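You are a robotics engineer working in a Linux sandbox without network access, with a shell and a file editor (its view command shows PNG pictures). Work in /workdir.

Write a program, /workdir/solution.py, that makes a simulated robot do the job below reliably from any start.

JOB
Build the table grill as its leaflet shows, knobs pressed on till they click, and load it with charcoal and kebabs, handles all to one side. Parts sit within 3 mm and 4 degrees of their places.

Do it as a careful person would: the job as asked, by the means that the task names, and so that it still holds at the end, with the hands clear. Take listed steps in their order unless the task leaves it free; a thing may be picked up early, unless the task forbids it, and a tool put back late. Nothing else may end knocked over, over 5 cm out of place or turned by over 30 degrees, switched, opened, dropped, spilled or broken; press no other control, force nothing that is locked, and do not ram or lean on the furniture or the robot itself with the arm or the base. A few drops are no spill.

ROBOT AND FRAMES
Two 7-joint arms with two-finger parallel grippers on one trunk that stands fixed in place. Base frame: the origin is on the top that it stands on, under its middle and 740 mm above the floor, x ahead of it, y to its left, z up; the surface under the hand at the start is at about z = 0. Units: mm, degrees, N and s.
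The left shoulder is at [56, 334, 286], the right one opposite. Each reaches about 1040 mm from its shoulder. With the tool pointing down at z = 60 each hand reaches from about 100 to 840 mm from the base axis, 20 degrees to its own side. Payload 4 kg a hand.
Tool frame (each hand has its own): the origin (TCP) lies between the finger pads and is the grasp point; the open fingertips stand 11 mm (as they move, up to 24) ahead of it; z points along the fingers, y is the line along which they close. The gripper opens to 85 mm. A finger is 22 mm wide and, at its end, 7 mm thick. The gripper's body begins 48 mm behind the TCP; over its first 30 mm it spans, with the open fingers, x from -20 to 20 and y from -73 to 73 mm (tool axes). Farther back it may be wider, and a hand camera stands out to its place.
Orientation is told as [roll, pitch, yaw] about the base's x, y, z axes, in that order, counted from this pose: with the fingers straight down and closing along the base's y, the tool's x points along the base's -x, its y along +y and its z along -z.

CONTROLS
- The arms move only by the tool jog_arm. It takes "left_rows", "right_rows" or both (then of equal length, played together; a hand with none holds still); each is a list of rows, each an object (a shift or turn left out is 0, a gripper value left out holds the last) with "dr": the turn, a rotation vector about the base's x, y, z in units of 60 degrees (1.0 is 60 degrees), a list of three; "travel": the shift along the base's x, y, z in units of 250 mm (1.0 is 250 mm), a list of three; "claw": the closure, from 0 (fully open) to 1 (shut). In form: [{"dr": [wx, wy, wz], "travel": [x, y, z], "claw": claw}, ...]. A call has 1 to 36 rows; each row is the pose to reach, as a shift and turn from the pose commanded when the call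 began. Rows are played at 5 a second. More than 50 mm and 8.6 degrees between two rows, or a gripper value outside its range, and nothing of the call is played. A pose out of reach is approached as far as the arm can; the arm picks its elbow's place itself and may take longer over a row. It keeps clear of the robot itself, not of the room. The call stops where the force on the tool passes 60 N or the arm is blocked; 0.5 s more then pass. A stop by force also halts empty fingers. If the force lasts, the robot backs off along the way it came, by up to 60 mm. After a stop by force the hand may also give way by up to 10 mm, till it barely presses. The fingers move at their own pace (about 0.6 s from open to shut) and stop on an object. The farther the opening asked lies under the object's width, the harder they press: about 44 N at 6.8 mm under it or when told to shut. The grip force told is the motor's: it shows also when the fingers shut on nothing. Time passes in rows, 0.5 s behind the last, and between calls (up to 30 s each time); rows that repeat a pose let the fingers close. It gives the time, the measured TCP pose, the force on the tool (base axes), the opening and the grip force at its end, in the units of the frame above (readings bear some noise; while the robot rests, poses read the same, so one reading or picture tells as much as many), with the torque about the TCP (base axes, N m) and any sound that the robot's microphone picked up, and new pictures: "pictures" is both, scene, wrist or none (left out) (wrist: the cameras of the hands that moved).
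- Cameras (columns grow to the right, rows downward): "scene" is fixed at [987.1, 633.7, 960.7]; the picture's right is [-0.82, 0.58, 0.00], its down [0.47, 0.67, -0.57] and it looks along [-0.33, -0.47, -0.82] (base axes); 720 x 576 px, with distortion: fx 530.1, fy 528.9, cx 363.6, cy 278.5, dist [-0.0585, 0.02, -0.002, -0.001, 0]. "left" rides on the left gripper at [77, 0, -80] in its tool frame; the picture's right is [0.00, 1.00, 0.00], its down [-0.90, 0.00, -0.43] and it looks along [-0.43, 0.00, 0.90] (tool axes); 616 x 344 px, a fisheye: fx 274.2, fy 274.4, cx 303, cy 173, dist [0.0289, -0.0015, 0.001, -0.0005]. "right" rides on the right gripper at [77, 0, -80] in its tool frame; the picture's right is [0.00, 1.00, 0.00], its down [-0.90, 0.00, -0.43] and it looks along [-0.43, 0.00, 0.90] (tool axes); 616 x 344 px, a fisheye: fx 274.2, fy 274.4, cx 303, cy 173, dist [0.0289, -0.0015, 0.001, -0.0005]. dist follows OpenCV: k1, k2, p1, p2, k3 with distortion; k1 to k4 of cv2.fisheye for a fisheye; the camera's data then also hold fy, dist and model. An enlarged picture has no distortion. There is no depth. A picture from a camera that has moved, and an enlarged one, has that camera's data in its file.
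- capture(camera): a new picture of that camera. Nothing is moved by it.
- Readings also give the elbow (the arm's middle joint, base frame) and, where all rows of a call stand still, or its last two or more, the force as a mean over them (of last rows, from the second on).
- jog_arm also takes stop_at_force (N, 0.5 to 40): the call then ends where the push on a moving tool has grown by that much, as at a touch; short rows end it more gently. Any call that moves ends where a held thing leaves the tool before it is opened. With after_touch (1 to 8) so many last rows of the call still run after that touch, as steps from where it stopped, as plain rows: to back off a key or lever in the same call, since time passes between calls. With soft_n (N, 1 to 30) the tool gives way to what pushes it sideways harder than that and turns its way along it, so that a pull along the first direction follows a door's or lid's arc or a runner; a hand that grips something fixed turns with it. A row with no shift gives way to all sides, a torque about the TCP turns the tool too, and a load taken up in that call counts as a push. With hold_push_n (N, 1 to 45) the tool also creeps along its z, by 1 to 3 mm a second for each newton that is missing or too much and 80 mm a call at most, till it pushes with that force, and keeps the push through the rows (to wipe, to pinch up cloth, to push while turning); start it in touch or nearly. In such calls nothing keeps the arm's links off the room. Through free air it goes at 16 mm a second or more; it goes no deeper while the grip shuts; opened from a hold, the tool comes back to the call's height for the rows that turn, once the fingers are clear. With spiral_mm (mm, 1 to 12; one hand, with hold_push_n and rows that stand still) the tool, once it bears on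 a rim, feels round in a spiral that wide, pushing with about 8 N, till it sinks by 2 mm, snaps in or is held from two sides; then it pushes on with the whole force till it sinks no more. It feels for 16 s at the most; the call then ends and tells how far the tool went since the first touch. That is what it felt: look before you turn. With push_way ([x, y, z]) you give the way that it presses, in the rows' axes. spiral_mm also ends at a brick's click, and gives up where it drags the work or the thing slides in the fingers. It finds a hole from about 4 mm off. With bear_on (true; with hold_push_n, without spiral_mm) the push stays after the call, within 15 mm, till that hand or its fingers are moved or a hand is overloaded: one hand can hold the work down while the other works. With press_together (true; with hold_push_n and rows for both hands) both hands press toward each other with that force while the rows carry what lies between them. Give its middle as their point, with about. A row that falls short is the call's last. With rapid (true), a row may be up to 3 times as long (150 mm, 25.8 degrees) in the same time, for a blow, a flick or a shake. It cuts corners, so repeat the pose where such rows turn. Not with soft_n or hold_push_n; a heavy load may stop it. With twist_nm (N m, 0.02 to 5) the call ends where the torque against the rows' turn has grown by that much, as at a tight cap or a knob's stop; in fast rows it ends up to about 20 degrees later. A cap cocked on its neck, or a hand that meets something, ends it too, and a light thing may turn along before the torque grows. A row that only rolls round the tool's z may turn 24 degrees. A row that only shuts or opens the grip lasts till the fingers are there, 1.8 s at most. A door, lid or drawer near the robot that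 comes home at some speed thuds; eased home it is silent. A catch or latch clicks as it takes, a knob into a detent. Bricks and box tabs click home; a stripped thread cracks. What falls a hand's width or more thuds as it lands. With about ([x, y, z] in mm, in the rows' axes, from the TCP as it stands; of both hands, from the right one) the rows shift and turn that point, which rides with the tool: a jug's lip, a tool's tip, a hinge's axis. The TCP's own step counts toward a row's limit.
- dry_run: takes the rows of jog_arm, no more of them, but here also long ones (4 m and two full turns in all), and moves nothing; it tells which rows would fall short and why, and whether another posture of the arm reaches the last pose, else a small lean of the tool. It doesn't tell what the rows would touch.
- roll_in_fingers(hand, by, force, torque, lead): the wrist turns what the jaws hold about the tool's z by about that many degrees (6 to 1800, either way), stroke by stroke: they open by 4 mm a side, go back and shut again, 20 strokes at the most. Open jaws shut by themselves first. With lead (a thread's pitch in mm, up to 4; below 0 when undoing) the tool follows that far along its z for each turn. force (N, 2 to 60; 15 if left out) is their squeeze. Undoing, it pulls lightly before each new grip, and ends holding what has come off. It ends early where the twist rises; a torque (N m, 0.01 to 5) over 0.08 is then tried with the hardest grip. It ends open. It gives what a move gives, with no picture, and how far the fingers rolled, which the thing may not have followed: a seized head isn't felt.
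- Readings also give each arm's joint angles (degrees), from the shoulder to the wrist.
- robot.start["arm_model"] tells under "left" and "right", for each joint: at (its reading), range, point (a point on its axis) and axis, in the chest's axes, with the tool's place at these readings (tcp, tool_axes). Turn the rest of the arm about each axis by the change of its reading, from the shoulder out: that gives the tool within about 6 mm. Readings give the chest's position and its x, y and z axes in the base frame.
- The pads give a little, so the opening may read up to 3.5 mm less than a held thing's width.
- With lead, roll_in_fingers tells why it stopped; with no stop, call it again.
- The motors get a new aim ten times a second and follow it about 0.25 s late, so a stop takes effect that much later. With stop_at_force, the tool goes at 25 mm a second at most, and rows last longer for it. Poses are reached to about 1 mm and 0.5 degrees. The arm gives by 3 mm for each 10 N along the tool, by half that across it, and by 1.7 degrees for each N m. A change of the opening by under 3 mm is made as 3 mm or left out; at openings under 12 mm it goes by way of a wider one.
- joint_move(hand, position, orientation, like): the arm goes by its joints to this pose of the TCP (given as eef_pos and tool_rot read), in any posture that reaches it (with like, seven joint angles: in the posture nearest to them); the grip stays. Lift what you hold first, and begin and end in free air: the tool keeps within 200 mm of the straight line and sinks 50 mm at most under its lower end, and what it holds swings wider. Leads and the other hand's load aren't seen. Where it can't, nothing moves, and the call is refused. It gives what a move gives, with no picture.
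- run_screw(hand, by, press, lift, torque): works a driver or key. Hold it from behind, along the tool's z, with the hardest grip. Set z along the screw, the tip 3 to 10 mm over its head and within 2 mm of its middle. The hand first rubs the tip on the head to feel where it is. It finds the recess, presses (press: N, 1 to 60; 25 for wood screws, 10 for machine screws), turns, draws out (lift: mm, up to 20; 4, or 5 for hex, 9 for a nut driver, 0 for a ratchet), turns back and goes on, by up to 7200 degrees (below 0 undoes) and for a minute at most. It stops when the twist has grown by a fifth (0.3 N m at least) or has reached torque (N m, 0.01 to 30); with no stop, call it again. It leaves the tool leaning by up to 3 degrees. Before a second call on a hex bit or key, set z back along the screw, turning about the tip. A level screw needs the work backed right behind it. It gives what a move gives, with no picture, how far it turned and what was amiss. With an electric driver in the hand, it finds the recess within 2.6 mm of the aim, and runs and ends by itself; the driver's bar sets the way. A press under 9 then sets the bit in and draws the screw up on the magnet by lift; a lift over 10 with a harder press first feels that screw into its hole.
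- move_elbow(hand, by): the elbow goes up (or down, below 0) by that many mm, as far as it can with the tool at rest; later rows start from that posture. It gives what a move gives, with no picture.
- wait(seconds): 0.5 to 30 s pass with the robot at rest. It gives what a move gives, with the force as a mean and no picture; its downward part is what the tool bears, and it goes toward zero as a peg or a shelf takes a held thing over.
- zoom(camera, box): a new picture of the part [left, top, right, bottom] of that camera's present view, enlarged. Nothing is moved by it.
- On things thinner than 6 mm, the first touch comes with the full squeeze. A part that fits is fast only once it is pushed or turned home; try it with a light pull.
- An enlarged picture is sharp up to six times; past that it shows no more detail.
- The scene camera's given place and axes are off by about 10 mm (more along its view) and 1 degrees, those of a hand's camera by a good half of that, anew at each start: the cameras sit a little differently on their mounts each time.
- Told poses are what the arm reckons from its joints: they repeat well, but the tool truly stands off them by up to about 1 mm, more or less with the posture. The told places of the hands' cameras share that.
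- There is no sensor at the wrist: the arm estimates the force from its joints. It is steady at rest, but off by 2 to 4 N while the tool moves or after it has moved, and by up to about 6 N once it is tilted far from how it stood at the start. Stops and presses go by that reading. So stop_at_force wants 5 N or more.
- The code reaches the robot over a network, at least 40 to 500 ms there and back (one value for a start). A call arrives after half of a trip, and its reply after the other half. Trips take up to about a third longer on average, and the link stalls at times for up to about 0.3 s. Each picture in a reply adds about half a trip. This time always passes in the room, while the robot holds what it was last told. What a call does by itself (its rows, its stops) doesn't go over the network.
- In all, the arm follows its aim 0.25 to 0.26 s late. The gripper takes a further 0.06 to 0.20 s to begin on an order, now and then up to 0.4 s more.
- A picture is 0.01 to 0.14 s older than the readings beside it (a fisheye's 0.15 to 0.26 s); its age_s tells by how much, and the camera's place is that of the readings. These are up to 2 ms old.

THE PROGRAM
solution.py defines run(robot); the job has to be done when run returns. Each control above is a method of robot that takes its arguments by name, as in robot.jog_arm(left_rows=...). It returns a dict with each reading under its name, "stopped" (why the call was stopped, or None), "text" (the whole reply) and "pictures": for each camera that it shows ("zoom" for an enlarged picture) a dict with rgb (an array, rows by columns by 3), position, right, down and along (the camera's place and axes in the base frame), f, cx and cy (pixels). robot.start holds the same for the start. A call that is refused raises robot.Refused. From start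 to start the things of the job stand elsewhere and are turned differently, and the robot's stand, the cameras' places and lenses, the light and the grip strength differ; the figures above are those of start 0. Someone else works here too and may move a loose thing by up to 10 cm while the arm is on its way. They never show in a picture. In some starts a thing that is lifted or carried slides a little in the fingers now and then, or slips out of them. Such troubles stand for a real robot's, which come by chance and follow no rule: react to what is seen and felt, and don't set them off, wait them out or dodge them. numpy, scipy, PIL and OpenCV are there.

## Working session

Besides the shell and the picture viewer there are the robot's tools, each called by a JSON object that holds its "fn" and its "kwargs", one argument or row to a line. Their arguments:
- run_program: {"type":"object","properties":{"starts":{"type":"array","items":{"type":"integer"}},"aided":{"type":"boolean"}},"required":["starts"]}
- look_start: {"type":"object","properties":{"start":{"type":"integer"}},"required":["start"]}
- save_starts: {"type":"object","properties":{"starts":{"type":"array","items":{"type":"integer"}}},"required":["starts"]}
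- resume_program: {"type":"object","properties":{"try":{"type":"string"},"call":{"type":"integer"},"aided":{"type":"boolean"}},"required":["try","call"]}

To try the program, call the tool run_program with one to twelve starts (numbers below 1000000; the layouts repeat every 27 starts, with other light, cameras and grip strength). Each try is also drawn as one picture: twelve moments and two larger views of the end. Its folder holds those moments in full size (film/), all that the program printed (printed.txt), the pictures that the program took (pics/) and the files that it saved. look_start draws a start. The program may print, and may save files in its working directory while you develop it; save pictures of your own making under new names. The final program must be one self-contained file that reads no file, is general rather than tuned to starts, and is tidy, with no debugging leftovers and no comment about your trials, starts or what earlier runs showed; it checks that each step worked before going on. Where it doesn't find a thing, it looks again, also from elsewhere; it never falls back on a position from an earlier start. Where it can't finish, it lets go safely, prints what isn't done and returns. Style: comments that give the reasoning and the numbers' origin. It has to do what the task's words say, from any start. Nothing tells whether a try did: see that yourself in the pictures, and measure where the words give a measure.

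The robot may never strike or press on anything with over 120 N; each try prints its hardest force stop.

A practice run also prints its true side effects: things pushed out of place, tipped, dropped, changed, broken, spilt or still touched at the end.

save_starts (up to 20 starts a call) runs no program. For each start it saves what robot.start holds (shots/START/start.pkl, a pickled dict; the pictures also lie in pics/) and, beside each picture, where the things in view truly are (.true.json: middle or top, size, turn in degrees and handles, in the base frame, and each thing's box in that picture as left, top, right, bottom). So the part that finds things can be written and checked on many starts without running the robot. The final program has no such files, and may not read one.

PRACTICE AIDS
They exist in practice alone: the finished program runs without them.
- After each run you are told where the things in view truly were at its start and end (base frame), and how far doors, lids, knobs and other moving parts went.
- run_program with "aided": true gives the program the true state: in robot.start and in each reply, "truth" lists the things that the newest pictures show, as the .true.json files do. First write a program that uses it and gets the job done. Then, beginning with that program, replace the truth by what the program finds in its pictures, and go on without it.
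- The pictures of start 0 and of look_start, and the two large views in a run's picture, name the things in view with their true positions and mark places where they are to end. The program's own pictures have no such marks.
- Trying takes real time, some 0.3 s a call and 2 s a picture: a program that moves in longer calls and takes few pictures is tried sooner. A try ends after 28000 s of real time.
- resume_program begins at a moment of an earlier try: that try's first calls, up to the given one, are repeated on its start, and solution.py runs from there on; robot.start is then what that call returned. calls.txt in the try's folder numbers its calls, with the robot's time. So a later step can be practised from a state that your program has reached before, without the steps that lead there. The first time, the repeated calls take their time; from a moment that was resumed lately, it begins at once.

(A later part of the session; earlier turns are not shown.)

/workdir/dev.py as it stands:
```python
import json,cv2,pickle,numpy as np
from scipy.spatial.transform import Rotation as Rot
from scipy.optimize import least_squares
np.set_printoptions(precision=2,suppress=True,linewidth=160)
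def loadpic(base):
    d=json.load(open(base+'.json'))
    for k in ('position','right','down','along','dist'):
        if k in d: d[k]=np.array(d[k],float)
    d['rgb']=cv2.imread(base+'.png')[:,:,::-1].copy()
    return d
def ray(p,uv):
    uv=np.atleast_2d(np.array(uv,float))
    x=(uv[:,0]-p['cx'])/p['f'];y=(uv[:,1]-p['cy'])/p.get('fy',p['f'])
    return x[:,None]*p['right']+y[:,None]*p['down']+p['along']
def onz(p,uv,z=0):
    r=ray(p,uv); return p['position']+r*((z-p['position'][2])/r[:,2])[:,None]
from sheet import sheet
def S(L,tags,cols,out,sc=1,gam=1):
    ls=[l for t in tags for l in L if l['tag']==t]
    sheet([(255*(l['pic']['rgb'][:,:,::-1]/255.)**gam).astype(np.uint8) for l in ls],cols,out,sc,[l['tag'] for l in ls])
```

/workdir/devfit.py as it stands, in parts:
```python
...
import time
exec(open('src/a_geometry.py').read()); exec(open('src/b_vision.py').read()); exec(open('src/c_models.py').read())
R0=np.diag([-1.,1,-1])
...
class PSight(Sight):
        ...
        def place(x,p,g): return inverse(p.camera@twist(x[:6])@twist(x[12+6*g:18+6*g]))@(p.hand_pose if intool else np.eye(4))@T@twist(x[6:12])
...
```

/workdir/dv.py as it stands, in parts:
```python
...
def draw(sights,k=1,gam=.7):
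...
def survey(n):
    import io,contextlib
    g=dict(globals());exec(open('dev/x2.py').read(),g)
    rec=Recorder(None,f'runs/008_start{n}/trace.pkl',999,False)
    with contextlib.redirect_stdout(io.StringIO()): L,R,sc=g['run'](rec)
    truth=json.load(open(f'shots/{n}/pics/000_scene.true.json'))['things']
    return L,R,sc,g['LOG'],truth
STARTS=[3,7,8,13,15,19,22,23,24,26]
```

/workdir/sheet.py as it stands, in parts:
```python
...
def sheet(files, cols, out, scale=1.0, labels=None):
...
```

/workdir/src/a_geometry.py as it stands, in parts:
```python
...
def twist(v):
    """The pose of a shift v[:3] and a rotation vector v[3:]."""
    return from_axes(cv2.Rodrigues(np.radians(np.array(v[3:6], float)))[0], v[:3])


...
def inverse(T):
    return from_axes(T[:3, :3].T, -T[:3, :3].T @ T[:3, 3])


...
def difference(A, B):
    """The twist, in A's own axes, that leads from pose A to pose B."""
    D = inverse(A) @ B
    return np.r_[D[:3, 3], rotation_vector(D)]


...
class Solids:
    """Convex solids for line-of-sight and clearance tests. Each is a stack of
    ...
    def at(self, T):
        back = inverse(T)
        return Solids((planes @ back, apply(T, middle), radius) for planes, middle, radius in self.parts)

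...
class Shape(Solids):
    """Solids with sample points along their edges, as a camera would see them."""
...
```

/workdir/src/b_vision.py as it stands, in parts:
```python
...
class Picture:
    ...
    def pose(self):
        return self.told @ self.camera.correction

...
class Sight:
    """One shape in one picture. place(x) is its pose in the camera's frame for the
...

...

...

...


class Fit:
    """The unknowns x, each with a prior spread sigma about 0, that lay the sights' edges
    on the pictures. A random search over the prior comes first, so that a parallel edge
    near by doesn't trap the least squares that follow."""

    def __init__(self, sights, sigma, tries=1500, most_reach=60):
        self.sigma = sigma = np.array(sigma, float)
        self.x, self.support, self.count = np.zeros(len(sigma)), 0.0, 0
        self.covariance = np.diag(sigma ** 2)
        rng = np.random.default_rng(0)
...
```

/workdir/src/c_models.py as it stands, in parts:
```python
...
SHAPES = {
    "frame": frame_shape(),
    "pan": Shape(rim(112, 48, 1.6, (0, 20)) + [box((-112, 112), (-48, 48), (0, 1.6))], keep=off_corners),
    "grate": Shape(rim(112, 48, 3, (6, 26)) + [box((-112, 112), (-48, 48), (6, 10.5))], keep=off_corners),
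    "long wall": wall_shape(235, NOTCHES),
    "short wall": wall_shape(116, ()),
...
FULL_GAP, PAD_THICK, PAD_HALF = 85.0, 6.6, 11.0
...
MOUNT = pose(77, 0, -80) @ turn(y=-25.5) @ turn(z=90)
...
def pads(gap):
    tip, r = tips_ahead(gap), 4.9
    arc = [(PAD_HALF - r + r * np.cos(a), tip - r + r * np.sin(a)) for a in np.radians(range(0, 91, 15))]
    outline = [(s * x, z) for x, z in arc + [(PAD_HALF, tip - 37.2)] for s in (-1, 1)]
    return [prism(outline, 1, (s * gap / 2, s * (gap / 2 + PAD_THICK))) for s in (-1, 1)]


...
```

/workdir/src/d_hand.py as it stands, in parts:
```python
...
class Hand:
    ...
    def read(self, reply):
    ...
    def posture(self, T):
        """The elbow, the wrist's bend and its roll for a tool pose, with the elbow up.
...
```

View /workdir/view/s1.png

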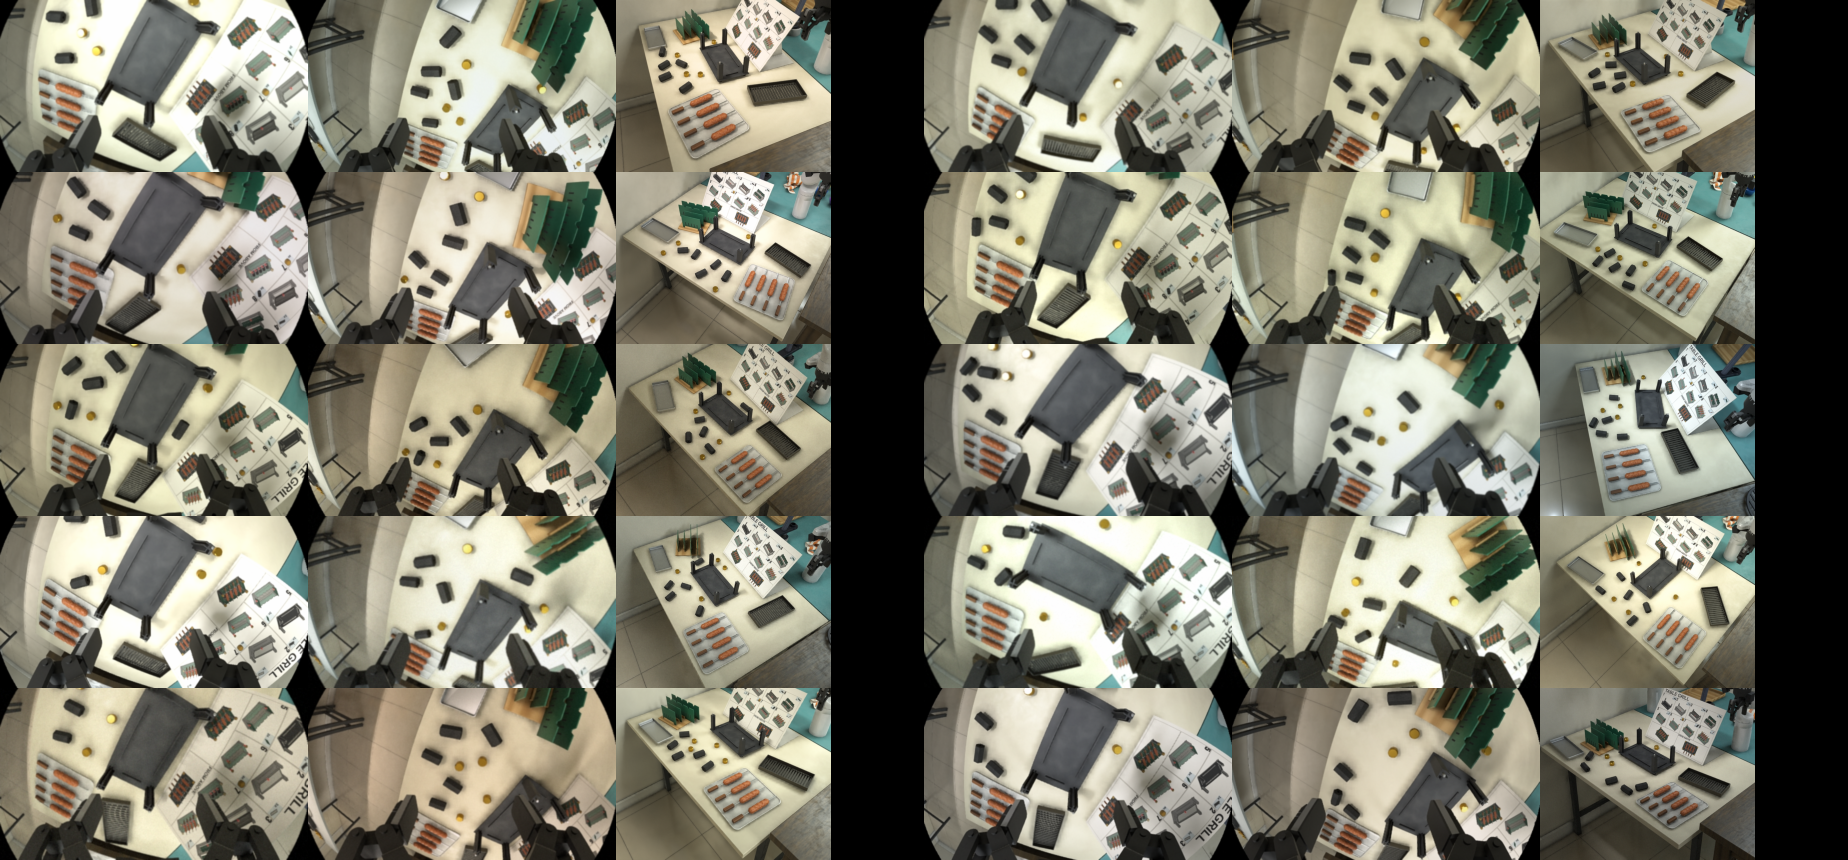

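```bash
cd /workdir; python - <<'E'
s=open('src/b_vision.py').read()
s=s.replace('''class Fit:
''','''class Unknowns:
    """Pose corrections that are fitted together. Each is a twist with a prior spread."""

    def __init__(self):
        self.sigma = []

    def add(self, shift, angle):
        part = slice(len(self.sigma), len(self.sigma) + 6)
        self.sigma += [*np.broadcast_to(shift, 3), *np.broadcast_to(angle, 3)]
        return lambda x: twist(x[part])


class Fit:
''')
open('src/b_vision.py','w').write(s)
E
cat > src/e_calibrate.py <<'E'


# ----------------------------------------------------------------------------
# Calibration. The cameras sit up to about 10 mm and 1 degree off their told
# places, and the walls have only 1 mm of play in their slots.
# ----------------------------------------------------------------------------
OPEN_PADS = Shape(pads(FULL_GAP), 1.5)


def seen_by(picture, shape, place, screens=Solids(), camera_error=lambda x: np.eye(4)):
    """The sight of a shape whose pose in the room is place(x)."""
    view = inverse(picture.pose)
    return Sight(picture, shape, lambda x: inverse(camera_error(x)) @ view @ place(x),
                 (picture.robot + screens).at(view))


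def calibrate_hand(camera, of_pads, of_frame, frame):
    """Correct a hand camera's mount, and return the frame's pose as this hand sees it.

    The open pads tie the camera to the tool; the frame, which must come out the same
    from all sides, fixes its angles."""
    def pad_sight(error):
        view = inverse(MOUNT @ camera.correction)
        return Sight(of_pads, OPEN_PADS, lambda x: inverse(error(x)) @ view)

    camera.correction = np.eye(4)
    unknowns = Unknowns()
    mount = unknowns.add(5, 0.3)
    camera.correction = mount(Fit([pad_sight(mount)], unknowns.sigma, 4000, 90).x)
    for spread in (1.0, 0.2):
        unknowns = Unknowns()
        mount = unknowns.add(1.5 * spread, 0.7 * spread)
        move = unknowns.add((7 * spread, 7 * spread, 0.5), (0, 0, 3 * spread))
        sights = [pad_sight(mount)]
        for picture in of_frame:
            # The arm's own reckoning is off by a few tenths, differently in each posture.
            slack = unknowns.add(0.3, 0.05)
            sights.append(seen_by(picture, SHAPES["frame"], lambda x, T=frame: T @ move(x),
                                  camera_error=lambda x, s=slack: mount(x) @ s(x)))
        fit = Fit(sights, unknowns.sigma, 3000)
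        camera.correction, frame = camera.correction @ mount(fit.x), frame @ move(fit.x)
    return frame, fit


def calibrate_scene(camera, pictures, frame):
    """Correct the scene camera on the frame, in the whole view and then enlarged."""
    camera.correction = np.eye(4)
    for picture, spread in zip(pictures, (1.0, 0.15)):
        unknowns = Unknowns()
        # Turning about the frame, not the camera, keeps the frame still in the picture.
        error = unknowns.add(25 * spread, 0.8)
        fit = Fit([seen_by(picture, SHAPES["frame"], lambda x: frame @ error(x))], unknowns.sigma, 4000)
        camera.correction = inverse(picture.told) @ frame @ inverse(error(fit.x)) @ inverse(frame) @ picture.pose
    return fit
E
cat > t14.py <<'E'
from dv import *
rng=np.random.default_rng(1);ims=[];out={}
for n in STARTS:
    L,R,sc,LOG,truth=survey(n)
    f=[t for t in truth if 'frame' in t['name']][0];F=pose(*f['centre'][:2],0,f['yaw'])
    for h in (L,R):
        t=time.time()
        P=lambda tag:[p for t,p in LOG if t==tag and p.camera is h.camera]
        T,fit=calibrate_hand(h.camera,P('pads')[0],P('frame'),F@pose(*rng.normal(size=2)*7,0,rng.normal()*2))
        print(n,h.side[0],difference(np.eye(4),h.camera.correction),'frame',difference(F,T)[[0,1,2,5]],'sup',np.round([s.hits[s.outline].mean() for s in fit.sights],2),'slack %.2f'%np.abs(fit.x[12:].reshape(-1,6)[:,:3]).max(),'%.1fs'%(time.time()-t))
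        if n in(3,19) and h is L: ims+=draw(fit.sights)[:3]
    fit=calibrate_scene(sc,[p for t,p in LOG if t in('scene','scenez')],T);print('   scene',difference(np.eye(4),sc.correction),'%.2f'%fit.support)
    out[n]=(L.camera.correction,R.camera.correction,sc.correction,T)
pickle.dump(out,open('calib.pkl','wb'))
sheet(ims,3,'view/s1.png',.8)
E
python t14.py
```

```text
3 l [ 1.05  0.55  9.63  0.56 -0.3  -0.12] frame [-0.18  0.49 -1.67 -0.12] sup [0.88 0.94 0.95 0.94 0.93] slack 0.16 1.0s
3 r [ 4.54 -6.18 -3.25 -0.16  0.25 -0.2 ] frame [-0.55 -2.54 -1.84 -0.03] sup [0.88 0.99 0.92 0.97 0.93] slack 0.18 1.0s
   scene [12.65 -0.48 10.    0.47 -0.86  0.09] 0.83
7 l [ 5.12 -2.47 -2.37  0.28  0.24 -0.68] frame [ 0.72 -0.79 -1.38 -0.24] sup [0.86 0.92 0.94 0.94 0.92] slack 0.37 1.1s
7 r [ 3.72  2.13 -0.16  0.16 -0.59 -0.12] frame [ 0.66  2.14 -2.21 -0.13] sup [0.9  0.97 0.93 0.97 0.96] slack 0.23 1.0s
   scene [ 6.    0.94  2.03  0.33 -0.85 -0.02] 0.88
8 l [-0.23 -2.3  10.44  0.32 -0.56 -0.87] frame [-2.    1.33 -1.74 -0.21] sup [0.86 0.97 0.91 0.96 0.94] slack 0.22 1.0s
8 r [-0.72 -2.76  3.01 -0.37 -0.21  0.11] frame [-0.16 -1.18 -1.29 -0.07] sup [0.94 0.99 0.91 0.94 0.96] slack 0.18 1.0s
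   scene [ -4.35   3.08 -42.21  -0.04   0.56  -0.99] 0.91
13 l [ -4.87  -0.44 -12.54  -0.57   0.3   -0.46] frame [ 0.51  0.77 -1.33 -0.04] sup [0.84 0.98 0.96 0.98 0.93] slack 0.28 1.0s
13 r [-1.3  -0.71 -0.22  0.13 -0.59  0.5 ] frame [-0.81 -2.09 -1.97 -0.03] sup [0.97 0.98 0.95 0.97 0.96] slack 0.13 1.0s
   scene [  3.8  -10.51   5.51  -0.32   1.33  -0.4 ] 0.89
15 l [ -1.16   0.18 -10.39  -0.05  -0.3    0.13] frame [-0.21  1.18 -1.47  0.02] sup [0.85 0.98 0.94 0.97 0.93] slack 0.21 1.0s
15 r [ 4.6  -2.14 -9.95  0.44  0.25 -0.4 ] frame [-0.62 -1.76 -0.77 -0.04] sup [0.89 0.99 0.94 0.96 0.98] slack 0.22 0.9s
   scene [-7.43 -6.25  6.52 -0.52 -0.12 -0.13] 0.85
19 l [-3.39  3.36  3.91 -0.33  0.45  0.06] frame [-0.1  -0.69 -1.93 -0.05] sup [0.92 0.94 0.8  0.88 0.94] slack 0.08 0.9s
19 r [-2.33 -1.12  1.05 -0.17 -0.05 -0.27] frame [ 1.37  0.96 -1.76  0.15] sup [0.86 0.98 0.87 0.92 0.87] slack 0.13 0.9s
   scene [ 2.97 -6.93  9.35 -0.08 -0.27 -0.38] 0.92
22 l [ 4.91 -2.16 -6.57 -0.44  0.27 -0.51] frame [ 0.77  1.27 -0.62  0.21] sup [0.88 0.99 0.94 0.97 0.95] slack 0.21 0.9s
22 r [ 0.66 -2.63  4.63  0.25  0.17 -0.25] frame [-1.4   0.31 -2.36  0.26] sup [0.88 0.98 0.89 0.86 0.97] slack 0.15 0.9s
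   scene [13.86 -0.98  0.06 -0.24 -1.07 -0.6 ] 0.87
23 l [-3.09 -0.71 -7.96  0.4   0.06  0.18] frame [ 0.54  0.94 -1.52  0.2 ] sup [0.83 0.89 0.95 0.93 0.93] slack 0.13 0.9s
23 r [-1.12  6.15 -0.34  0.4   0.19  0.38] frame [-0.24 -1.37 -2.43  0.32] sup [0.9  0.9  0.94 0.94 0.97] slack 0.20 0.9s
   scene [-4.23 -1.64 -8.   -1.02 -0.09 -0.46] 0.85
24 l [ 2.06  6.31 -0.78  0.26 -0.02  0.04] frame [-0.41 -1.39 -1.38  0.33] sup [0.9  0.94 0.95 0.94 0.95] slack 0.17 1.0s
24 r [-6.9   5.49  0.9   0.36  0.59 -0.67] frame [ 0.17  0.6  -1.87  0.32] sup [0.8  0.97 0.94 0.96 0.94] slack 0.26 1.0s
   scene [  0.19  -6.75 -18.95  -1.53  -1.02  -0.17] 0.86
26 l [ 4.85 -0.84 -8.66  0.1   0.26 -0.18] frame [-0.05 -1.37 -1.3   0.1 ] sup [0.9  1.   0.96 0.98 0.94] slack 0.24 1.0s
26 r [ 4.36  3.41 11.52  0.18  0.86 -0.62] frame [ 1.19  0.31 -1.44  0.02] sup [0.94 0.96 0.95 0.98 0.95] slack 0.29 1.0s
   scene [ 3.33 -2.28  2.65  0.11  0.25  0.44] 0.86
```

View /workdir/view/s1.png

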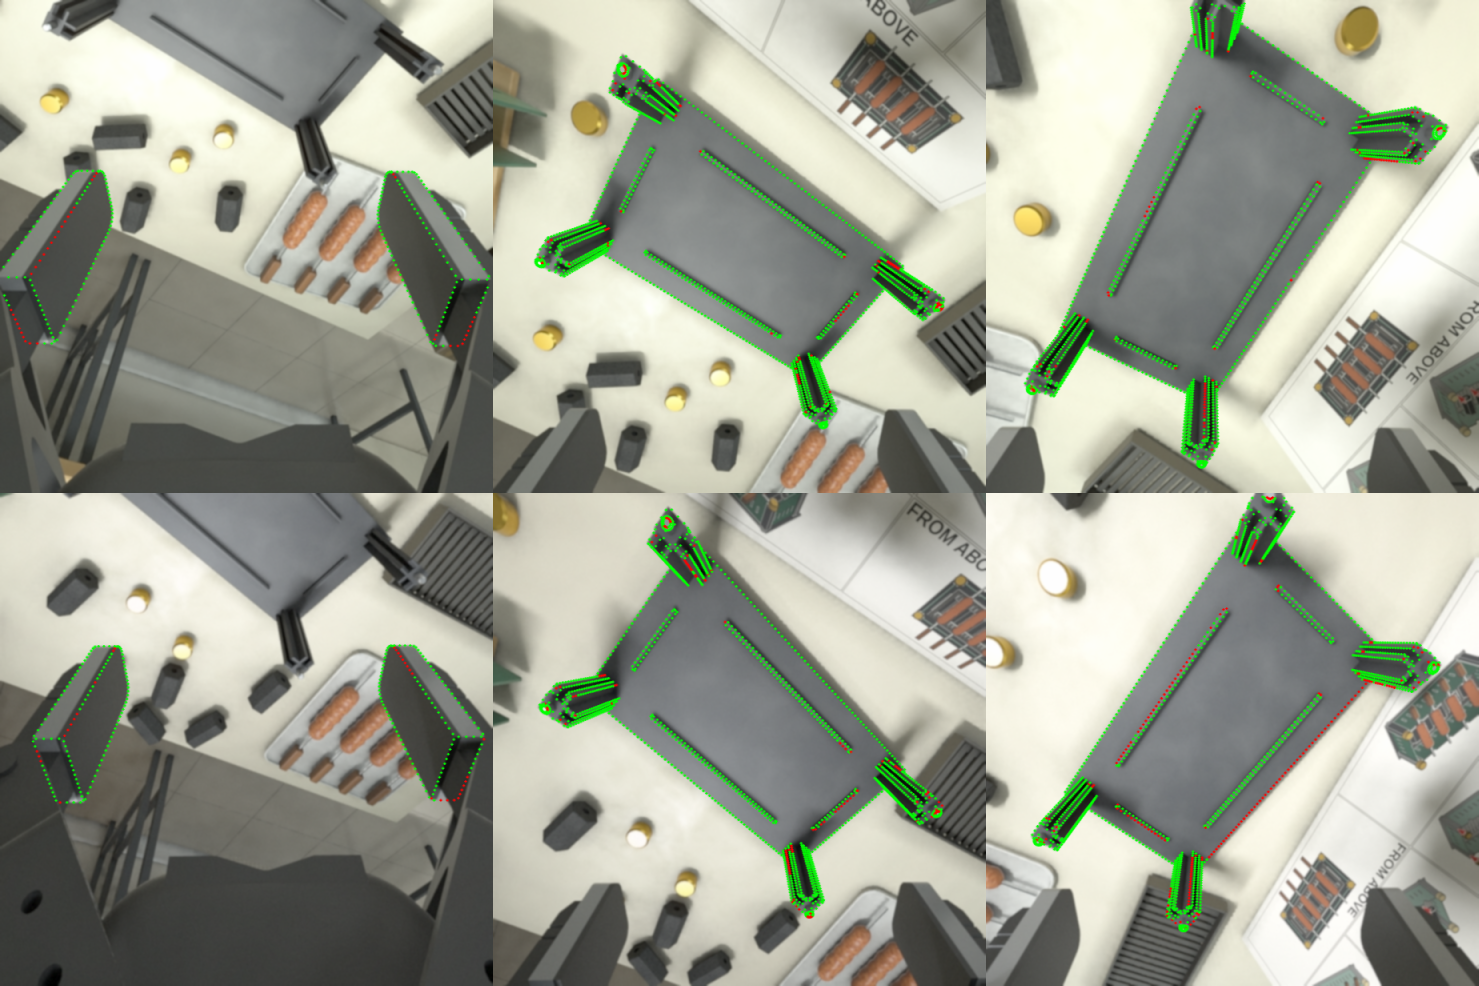

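```bash
cd /workdir; cat > t15.py <<'E'
from dv import *
C=pickle.load(open('calib.pkl','rb'));Z=[]
for n in STARTS:
    L,R,sc,LOG,truth=survey(n)
    L.camera.correction,R.camera.correction,sc.correction,T=C[n]
    f=[t for t in truth if 'frame' in t['name']][0];F=pose(*f['centre'][:2],0,f['yaw'])
    row=[]
    for h in (L,R):
        P=lambda tag:[p for t,p in LOG if t==tag and p.camera is h.camera]
        for pics in (P('frame'),P('survey')[:4],P('survey')[4:]):
            u=Unknowns();m=u.add(2,(0,0,.5));s=u.add((1,0,0),0)
            def place(x):
                S=np.eye(4);S[:3,:3]*=1+x[6]/137;return F@m(x)@S
            fit=Fit([seen_by(p,SHAPES['frame'],place) for p in pics],u.sigma);row+=[fit.x[2],fit.x[6]]
        zs=[]
        for b in truth:
            if 'briq' in b['name']:
                B=pose(*b['centre'][:2],0,b['yaw']+90);u=Unknowns();m=u.add(2,(0,0,1))
                fit=Fit([seen_by(p,SHAPES['briquette'],lambda x:B@m(x)) for p in P('survey')],u.sigma);zs.append(fit.x[2])
        row.append(np.median(zs))
    print(n,np.array(row));Z.append(row)
print(np.mean(Z,0))
E
python t15.py
```

```text
3 [-1.22 -0.18 -4.42  0.42 -2.71 -0.32 -2.71 -1.4  -0.18 -4.29  0.46 -0.08 -0.47 -2.27]
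7 [-0.35 -0.41 -3.83  0.14 -4.02 -0.06 -2.26 -1.62 -0.25 -4.88  0.54 -4.42  0.27 -3.27]
8 [-1.11 -0.25 -3.7   0.24 -2.93 -0.46 -3.18 -1.1  -0.07 -3.75  0.48 -2.67 -0.04 -1.93]
13 [-0.31 -0.39 -3.5   0.27 -2.24 -0.21 -2.22 -1.51 -0.18 -4.68  0.46 -4.25  0.31 -2.1 ]
15 [-1.01 -0.18 -4.19  0.48 -2.03 -0.23 -3.07 -0.7  -0.02 -3.39  0.48 -3.43  0.74 -1.92]
19 [-1.8  -0.06 -5.75  0.81 -0.45 -1.62 -3.46 -1.57 -0.07 -4.72  0.45 -6.05  0.9  -3.32]
22 [-0.2  -0.15 -3.38  0.46 -1.34 -0.45 -2.56 -2.23 -0.09 -5.4   0.54 -4.   -0.43 -4.11]
23 [-1.19 -0.13 -4.45  0.4  -2.63 -0.55 -3.   -2.19 -0.1  -5.79  0.75 -0.54 -2.06 -3.44]
24 [-0.6  -0.3  -4.3   0.47 -1.01 -0.71 -2.91 -1.48 -0.16 -5.01  0.63 -1.05 -0.04 -2.86]
26 [-0.53 -0.29 -3.96  0.46 -3.73  0.26 -2.57 -0.64 -0.31 -4.01  0.55 -2.81  0.3  -1.87]
[-0.83 -0.23 -4.15  0.41 -2.31 -0.43 -2.79 -1.45 -0.14 -4.59  0.53 -2.93 -0.05 -2.71]
```

```bash
cd /workdir && ls && cat build.py && cat src/a_geometry.py src/b_vision.py
```

```text
ba0.py
ba1.py
build.py
calib.pkl
dev
dev.py
devfit.py
dv.py
explib.py
pics
runs
sheet.py
shots
solution.py
src
start0
t1.py
t10.py
t11.py
t12.py
t13.py
t14.py
t15.py
t2.py
t3.py
t4.py
t5.py
t6.py
t7.py
t8.py
t9.py
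tab.py
tri.py
view
import sys,glob
parts=sorted(glob.glob('src/*.py'))
if len(sys.argv)>1 and sys.argv[1]=='--only': 
    parts=[p for p in parts if p[4] in sys.argv[2]]; extra=sys.argv[3:]
else: extra=sys.argv[1:]
open('solution.py','w').write(''.join(open(p).read() for p in parts)+''.join('\n\n'+open(p).read() for p in extra))
import functools
import itertools

import cv2
import numpy as np
from scipy.spatial import ConvexHull
from scipy.spatial.transform import Rotation

# ----------------------------------------------------------------------------
# Poses are 4 x 4 matrices; lengths are in mm and angles in degrees.
# ----------------------------------------------------------------------------
UP = np.array([0.0, 0.0, 1.0])


def pose(x=0.0, y=0.0, z=0.0, yaw=0.0):
    c, s = np.cos(np.radians(yaw)), np.sin(np.radians(yaw))
    return np.array([[c, -s, 0, x], [s, c, 0, y], [0, 0, 1, z], [0, 0, 0, 1.0]])


def from_axes(axes, origin=(0, 0, 0)):
    T = np.eye(4)
    T[:3, :3], T[:3, 3] = axes, origin
    return T


def twist(v):
    """The pose of a shift v[:3] and a rotation vector v[3:]."""
    return from_axes(cv2.Rodrigues(np.radians(np.array(v[3:6], float)))[0], v[:3])


def turn(x=0.0, y=0.0, z=0.0):
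    return twist([0, 0, 0, x, y, z])


def inverse(T):
    return from_axes(T[:3, :3].T, -T[:3, :3].T @ T[:3, 3])


def apply(T, points):
    return np.asarray(points, float) @ T[:3, :3].T + T[:3, 3]


def shifted(T, by):
    return pose(*by) @ T


def rotation_vector(R):
    return Rotation.from_matrix(R[:3, :3]).as_rotvec(degrees=True)


def yaw_of(T):
    return np.degrees(np.arctan2(T[1, 0], T[0, 0]))


def tilt_of(T):
    return np.degrees(np.arccos(np.clip(abs(T[2, 2]), 0, 1)))


def wrap(angle, period=360.0):
    return (angle + period / 2) % period - period / 2


def unit(v):
    return v / np.maximum(np.linalg.norm(v, axis=-1, keepdims=True), 1e-9)


def difference(A, B):
    """The twist, in A's own axes, that leads from pose A to pose B."""
    D = inverse(A) @ B
    return np.r_[D[:3, 3], rotation_vector(D)]


def apart(A, B):
    """Distance and angle between two poses."""
    return np.linalg.norm(A[:3, 3] - B[:3, 3]), np.linalg.norm(rotation_vector(A @ inverse(B)))


# ----------------------------------------------------------------------------
# Shapes are unions of convex solids, each given by its corner points.
# ----------------------------------------------------------------------------
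def box(xs, ys, zs):
    return np.array(list(itertools.product(xs, ys, zs)), float)


def lathe(profile, centre=(0, 0), sides=24):
    """A solid of revolution about z, from (radius, z) pairs."""
    a = np.linspace(0, 2 * np.pi, sides, endpoint=False)
    return np.array([(centre[0] + r * np.cos(t), centre[1] + r * np.sin(t), z)
                     for r, z in profile for t in a])


def bounding_box(corners):
    return box(*zip(corners.min(0), corners.max(0)))


class Solids:
    """Convex solids for line-of-sight and clearance tests. Each is a stack of
    half-spaces, with a ball round it that spares most points the full test."""

    def __init__(self, parts=()):
        self.parts = list(parts)

    @staticmethod
    def of(solids):
        parts = []
        for corners in solids:
            middle = (corners.min(0) + corners.max(0)) / 2
            planes = np.unique(ConvexHull(corners).equations.round(6), axis=0)
            parts.append((planes, middle, np.linalg.norm(corners - middle, axis=1).max()))
        return Solids(parts)

    def at(self, T):
        back = inverse(T)
        return Solids((planes @ back, apply(T, middle), radius) for planes, middle, radius in self.parts)

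    def __add__(self, other):
        return Solids(self.parts + other.parts)

    def hide(self, points, eye):
        """Which points have a solid between them and the eye."""
        hidden = np.zeros(len(points), bool)
        lengths, rays = np.linalg.norm(eye - points, axis=1), unit(eye - points)
        for planes, middle, radius in self.parts:
            away = eye - middle
            near = np.flatnonzero((rays @ away) ** 2 > away @ away - radius ** 2)
            if len(near):
                height = points[near] @ planes[:, :3].T + planes[:, 3] + 0.02
                slope = rays[near] @ planes[:, :3].T
                t = -height / np.where(np.abs(slope) < 1e-9, 1e-9, slope)
                enter = np.where(slope < -1e-9, t, -np.inf).max(1)
                leave = np.where(slope >= -1e-9, t, np.inf).min(1)
                # A ray begins 0.3 mm off its point, so that a face doesn't hide its own edge.
                hidden[near] |= np.maximum(enter, 0.3) < np.minimum(leave, lengths[near])
        return hidden

    def distance(self, points, most=60.0):
        """A lower bound of each point's distance from the solids; negative inside."""
        best = np.full(len(points), most)
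        low, high = points.min(0), points.max(0)
        for planes, middle, radius in self.parts:
            if np.linalg.norm(middle - np.clip(middle, low, high)) < radius + most:
                best = np.minimum(best, (planes[:, :3] @ points.T + planes[:, 3:]).max(0))
        return best


class Shape(Solids):
    """Solids with sample points along their edges, as a camera would see them."""

    def __init__(self, solids, step=4.0, keep=None):
        super().__init__(Solids.of(solids).parts)
        self.corners = np.vstack(solids)
        self.bulk = Solids.of(map(bounding_box, solids))
        rows = []
        for i, corners in enumerate(solids):
            edges = np.array(list(self._edge_samples(ConvexHull(corners), step)))
            others = Solids(self.parts[:i] + self.parts[i + 1:])
            rows.append(edges[others.distance(edges[:, 0]) > 0.05])  # seams don't show
        rows = np.vstack(rows)
        if keep is not None:
            rows = rows[keep(rows[:, 0], rows[:, 1])]
        self.points, self.tangents, self.face_a, self.face_b = rows.transpose(1, 0, 2)
        # Facets of a round surface meet at under 20 degrees and show only in outline.
        self.creased = np.sum(self.face_a * self.face_b, 1) < np.cos(np.radians(20))

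    @staticmethod
    def _edge_samples(hull, step):
        for a, neighbours in enumerate(hull.neighbors):
            for k, b in enumerate(neighbours):
                na, nb = hull.equations[a, :3], hull.equations[b, :3]
                if a < b and na @ nb < 0.9999:
                    p, q = hull.points[np.delete(hull.simplices[a], k)]
                    n = max(1, int(np.linalg.norm(q - p) / step))
                    for t in (np.arange(n) + 0.5) / n:
                        yield p + t * (q - p), unit(q - p), na, nb

    def edges_from(self, eye):
        """Indices of the edge samples in view of the eye, and which of them are outline."""
        rays = eye - self.points
        a, b = np.sum(rays * self.face_a, 1) > 0, np.sum(rays * self.face_b, 1) > 0
        seen = np.flatnonzero((a != b) | (a & b & self.creased))
        seen = seen[~self.hide(self.points[seen], eye)]
        return seen, (a != b)[seen]


# ----------------------------------------------------------------------------
# Pictures, and the fit of a shape's edges to them.
# ----------------------------------------------------------------------------
class Picture:
    """A picture, the camera that took it, and the robot's solids at that moment.

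    A camera's frame has x to the right, y down and z along the view."""

    def __init__(self, data, camera, robot=Solids()):
        self.smooth = cv2.GaussianBlur(np.asarray(data["rgb"], np.float32), (0, 0), 0.8)
        self.size = np.array(self.smooth.shape[1::-1])
        self.focal = np.array([data["f"], data.get("fy", data["f"])])
        self.centre = np.array([data["cx"], data["cy"]])
        self.model, self.dist = data.get("model"), data.get("dist")
        self.told = from_axes(np.c_[data["right"], data["down"], data["along"]], data["position"])
        self.camera, self.robot = camera, robot

    @property
    def pose(self):
        return self.told @ self.camera.correction

    def pixels(self, local):
        """Pixels of points given in the camera's frame (OpenCV's lens models)."""
        xy = local[..., :2] / np.maximum(local[..., 2:], 1e-3)
        r2 = np.maximum(np.sum(xy * xy, -1, keepdims=True), 1e-12)
        k = self.dist
        if self.model == "fisheye":
            t = np.arctan(np.sqrt(r2))
            xy = xy * t * np.polyval([*k[::-1], 1], t * t) / np.sqrt(r2)
        elif self.model == "radial":
            r2 = np.minimum(r2, 4)
            xy = (xy * np.polyval([k[4], k[1], k[0], 1], r2) + r2 * [k[3], k[2]]
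                  + 2 * xy * (xy @ [k[3], k[2]])[..., None])
        return self.centre + self.focal * xy

    def project(self, points):
        return self.pixels(apply(inverse(self.pose), points))

    def holds(self, pixels, margin=0):
        return np.all((pixels >= margin) & (pixels <= self.size - 1 - margin), -1)

    def sample(self, pixels, image=None):
        pixels = pixels.astype(np.float32)
        return cv2.remap(self.smooth if image is None else image, pixels[..., 0], pixels[..., 1],
                         cv2.INTER_LINEAR, borderMode=cv2.BORDER_REPLICATE)

    def edge_strength(self, pixels, normals, reach):
        """Colour change across each edge sample, from -reach to reach pixels.

        It is taken relative to the brightness there, so that it is alike in dim
        and bright light and on black parts."""
        across = np.arange(-reach - 1, reach + 2)[None, :, None] * normals[:, None]
        along = normals[:, None, ::-1] * [1, -1]
        strip = sum(self.sample(pixels[:, None] + across + s * along) for s in (-2, 0, 2)) / 3
        change = np.sqrt(np.mean((strip[:, 2:] - strip[:, :-2]) ** 2, -1))
        return change / (np.maximum(strip[:, 2:], strip[:, :-2]).mean(-1) + 40)


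class Sight:
    """One shape in one picture. place(x) is its pose in the camera's frame for the
    unknowns x; screens are solids in that frame which may hide it."""

    FAINT, CLEAR = 0.03, 0.14  # edge strengths: the picture's grain, and a sure edge

    def __init__(self, picture, shape, place, screens=Solids()):
        self.picture, self.shape, self.place, self.screens = picture, shape, place, screens

    def measure(self, x, sigma, most_reach):
        """Look across the edges as placed by x, as far as the spread sigma of x asks for."""
        picture, T = self.picture, self.place(x)
        seen, outline = self.shape.edges_from(inverse(T)[:3, 3])
        points = self.shape.points[seen]
        local = apply(T, points)
        pixels = picture.pixels(local)
        ahead = picture.pixels(apply(T, points + self.shape.tangents[seen])) - pixels
        # An edge seen end-on has no direction in the picture.
        foreshortening = np.linalg.norm(ahead, axis=1) * np.abs(local[:, 2]) / picture.focal[0]
        ok = picture.holds(pixels, 4) & (local[:, 2] > 20) & (foreshortening > 0.15)
        ok &= ~self.screens.hide(local, np.zeros(3))
        self.index, self.outline, self.pixels = seen[ok], outline[ok], pixels[ok]
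        if not ok.any():
            return False
        points, self.normals = points[ok], unit(ahead[ok])[:, ::-1] * [1, -1]
        self.slopes = np.zeros((len(points), len(x)))
        for k in np.flatnonzero(sigma):
            moved = self.place(x + 0.01 * np.eye(len(x))[k])
            if not np.array_equal(moved, T):
                step = picture.pixels(apply(moved, points)) - self.pixels
                self.slopes[:, k] = np.sum(step * self.normals, 1) / 0.01
        self.spread = np.percentile(np.linalg.norm(self.slopes * sigma, axis=1), 80)
        self.reach = int(np.clip(2.5 * self.spread, 5, most_reach))
        s = picture.edge_strength(self.pixels, self.normals, self.reach + 1)
        left, mid, right = s[:, :-2], s[:, 1:-1], s[:, 2:]
        # Peaks of the strength, placed between pixels by a parabola. A faint peak
        # beside a strong one is mostly the ringing of the camera's sharpening.
        beside = cv2.dilate(s, np.ones((1, 9), np.uint8))[:, 1:-1]
        peak = (mid >= left) & (mid > right) & (mid > 0.25 * beside)
        self.peaks = peak * np.clip((mid - self.FAINT) / (self.CLEAR - self.FAINT), 0, 1) ** 0.5
        self.offsets = np.arange(-self.reach, self.reach + 1) + np.clip(
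            0.5 * (right - left) / np.maximum(2 * mid - left - right, 1e-6), -0.5, 0.5)
        return True

    def score(self, steps, width):
        """How many samples would lie on a peak, for each of many steps of the unknowns."""
        o = np.arange(-self.reach, self.reach + 1)
        near = np.exp(-0.5 * ((o[:, None] - o[None]) / width) ** 2).astype(np.float32)
        table = np.minimum(self.peaks.astype(np.float32) @ near, 1)
        table = np.pad(table - table.mean(1, keepdims=True), ((0, 0), (1, 1)))
        column = np.clip(np.rint(steps @ self.slopes.T) + self.reach + 1, 0, table.shape[1] - 1)
        return table[np.arange(len(table)), column.astype(int)].sum(1)

    def match(self, step, width):
        """Each sample's offset to the peaks near it after a step, and the weight of that."""
        miss = self.offsets - (self.slopes @ step)[:, None]
        near = self.peaks * np.exp(-0.5 * (miss / width) ** 2)
        total = near.sum(1)
        return (near * miss).sum(1) / (total + 1e-9), np.minimum(total, 1)


class Unknowns:
    """Pose corrections that are fitted together. Each is a twist with a prior spread."""

    def __init__(self):
        self.sigma = []

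    def add(self, shift, angle):
        part = slice(len(self.sigma), len(self.sigma) + 6)
        self.sigma += [*np.broadcast_to(shift, 3), *np.broadcast_to(angle, 3)]
        return lambda x: twist(x[part])


class Fit:
    """The unknowns x, each with a prior spread sigma about 0, that lay the sights' edges
    on the pictures. A random search over the prior comes first, so that a parallel edge
    near by doesn't trap the least squares that follow."""

    def __init__(self, sights, sigma, tries=1500, most_reach=60):
        self.sigma = sigma = np.array(sigma, float)
        self.x, self.support, self.count = np.zeros(len(sigma)), 0.0, 0
        self.covariance = np.diag(sigma ** 2)
        rng = np.random.default_rng(0)
        self.sights = [s for s in sights if s.measure(self.x, sigma, most_reach)]
        if not self.sights:
            return
        widths = [np.clip(s.spread / 5, 1.5, 8) for s in self.sights]
        steps = rng.normal(size=(tries, len(sigma))) * sigma * rng.uniform(0.2, 1.2, (tries, 1))
        steps[0] = 0
        scores = sum(s.score(steps, w) for s, w in zip(self.sights, widths))
        results = [self._settle(steps[k], widths) for k in np.argsort(-scores)[:6]]
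        self.x = max(results, key=lambda r: r[1])[0]
        for width in (2.0, 1.2):
            self.sights = [s for s in sights if s.measure(self.x, sigma, 6)]
            if not self.sights:
                return
            step, _, self.covariance = self._settle(0 * self.x, [width] * len(self.sights))
            self.x = self.x + step
        hits = [s.match(step, 1.5)[1] > 0.25 for s in self.sights]
        for s, hit in zip(self.sights, hits):
            s.hits = hit
        outline = np.concatenate([hit[s.outline] for s, hit in zip(self.sights, hits)])
        self.count = len(outline)
        self.support = outline.mean() if self.count else 0.0

    def _settle(self, step, widths):
        free = self.sigma > 0
        prior = np.diag(self.sigma[free] ** -2.0)
        step = step.copy()
        for shrink in (1.5, 1, 1, 0.7, 0.5, 0.35, 0.25, 0.25):
            H, g, score = prior.copy(), -prior @ (self.x + step)[free], 0.0
            for sight, width in zip(self.sights, widths):
                width = max(1.0, width * shrink)
                miss, weight = sight.match(step, width)
                J = sight.slopes[:, free]
                # Neighbouring samples err alike, so each counts as good to 2 widths only.
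                H += J.T @ (J * weight[:, None]) / (2 * width) ** 2
                g += J.T @ (weight * miss) / (2 * width) ** 2
                score += weight.sum()
            step[free] += np.linalg.solve(H, g)
        covariance = np.zeros((len(step), len(step)))
        covariance[np.ix_(free, free)] = np.linalg.inv(H)
        return step, score, covariance


class Camera:
    """One of the robot's cameras, with the correction of its told pose."""

    def __init__(self, robot, name):
        self.robot, self.name, self.correction = robot, name, np.eye(4)
        self.lens = Picture(robot.start["pictures"][name], self)

    def take(self, told, points=None):
        """The whole view, or an enlargement of the points if they are in it."""
        if points is not None:
            local = apply(inverse(told @ self.correction), points)
            pixels = self.lens.pixels(local)
            low = np.clip(pixels.min(0) - 8, 0, self.lens.size)
            high = np.clip(pixels.max(0) + 8, 0, self.lens.size)
            if (high - low).min() > 8:
                reply = self.robot.zoom(camera=self.name, box=[*map(float, low), *map(float, high)])
                return Picture(reply["pictures"]["zoom"], self)
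        return Picture(self.robot.capture(camera=self.name)["pictures"][self.name], self)
```

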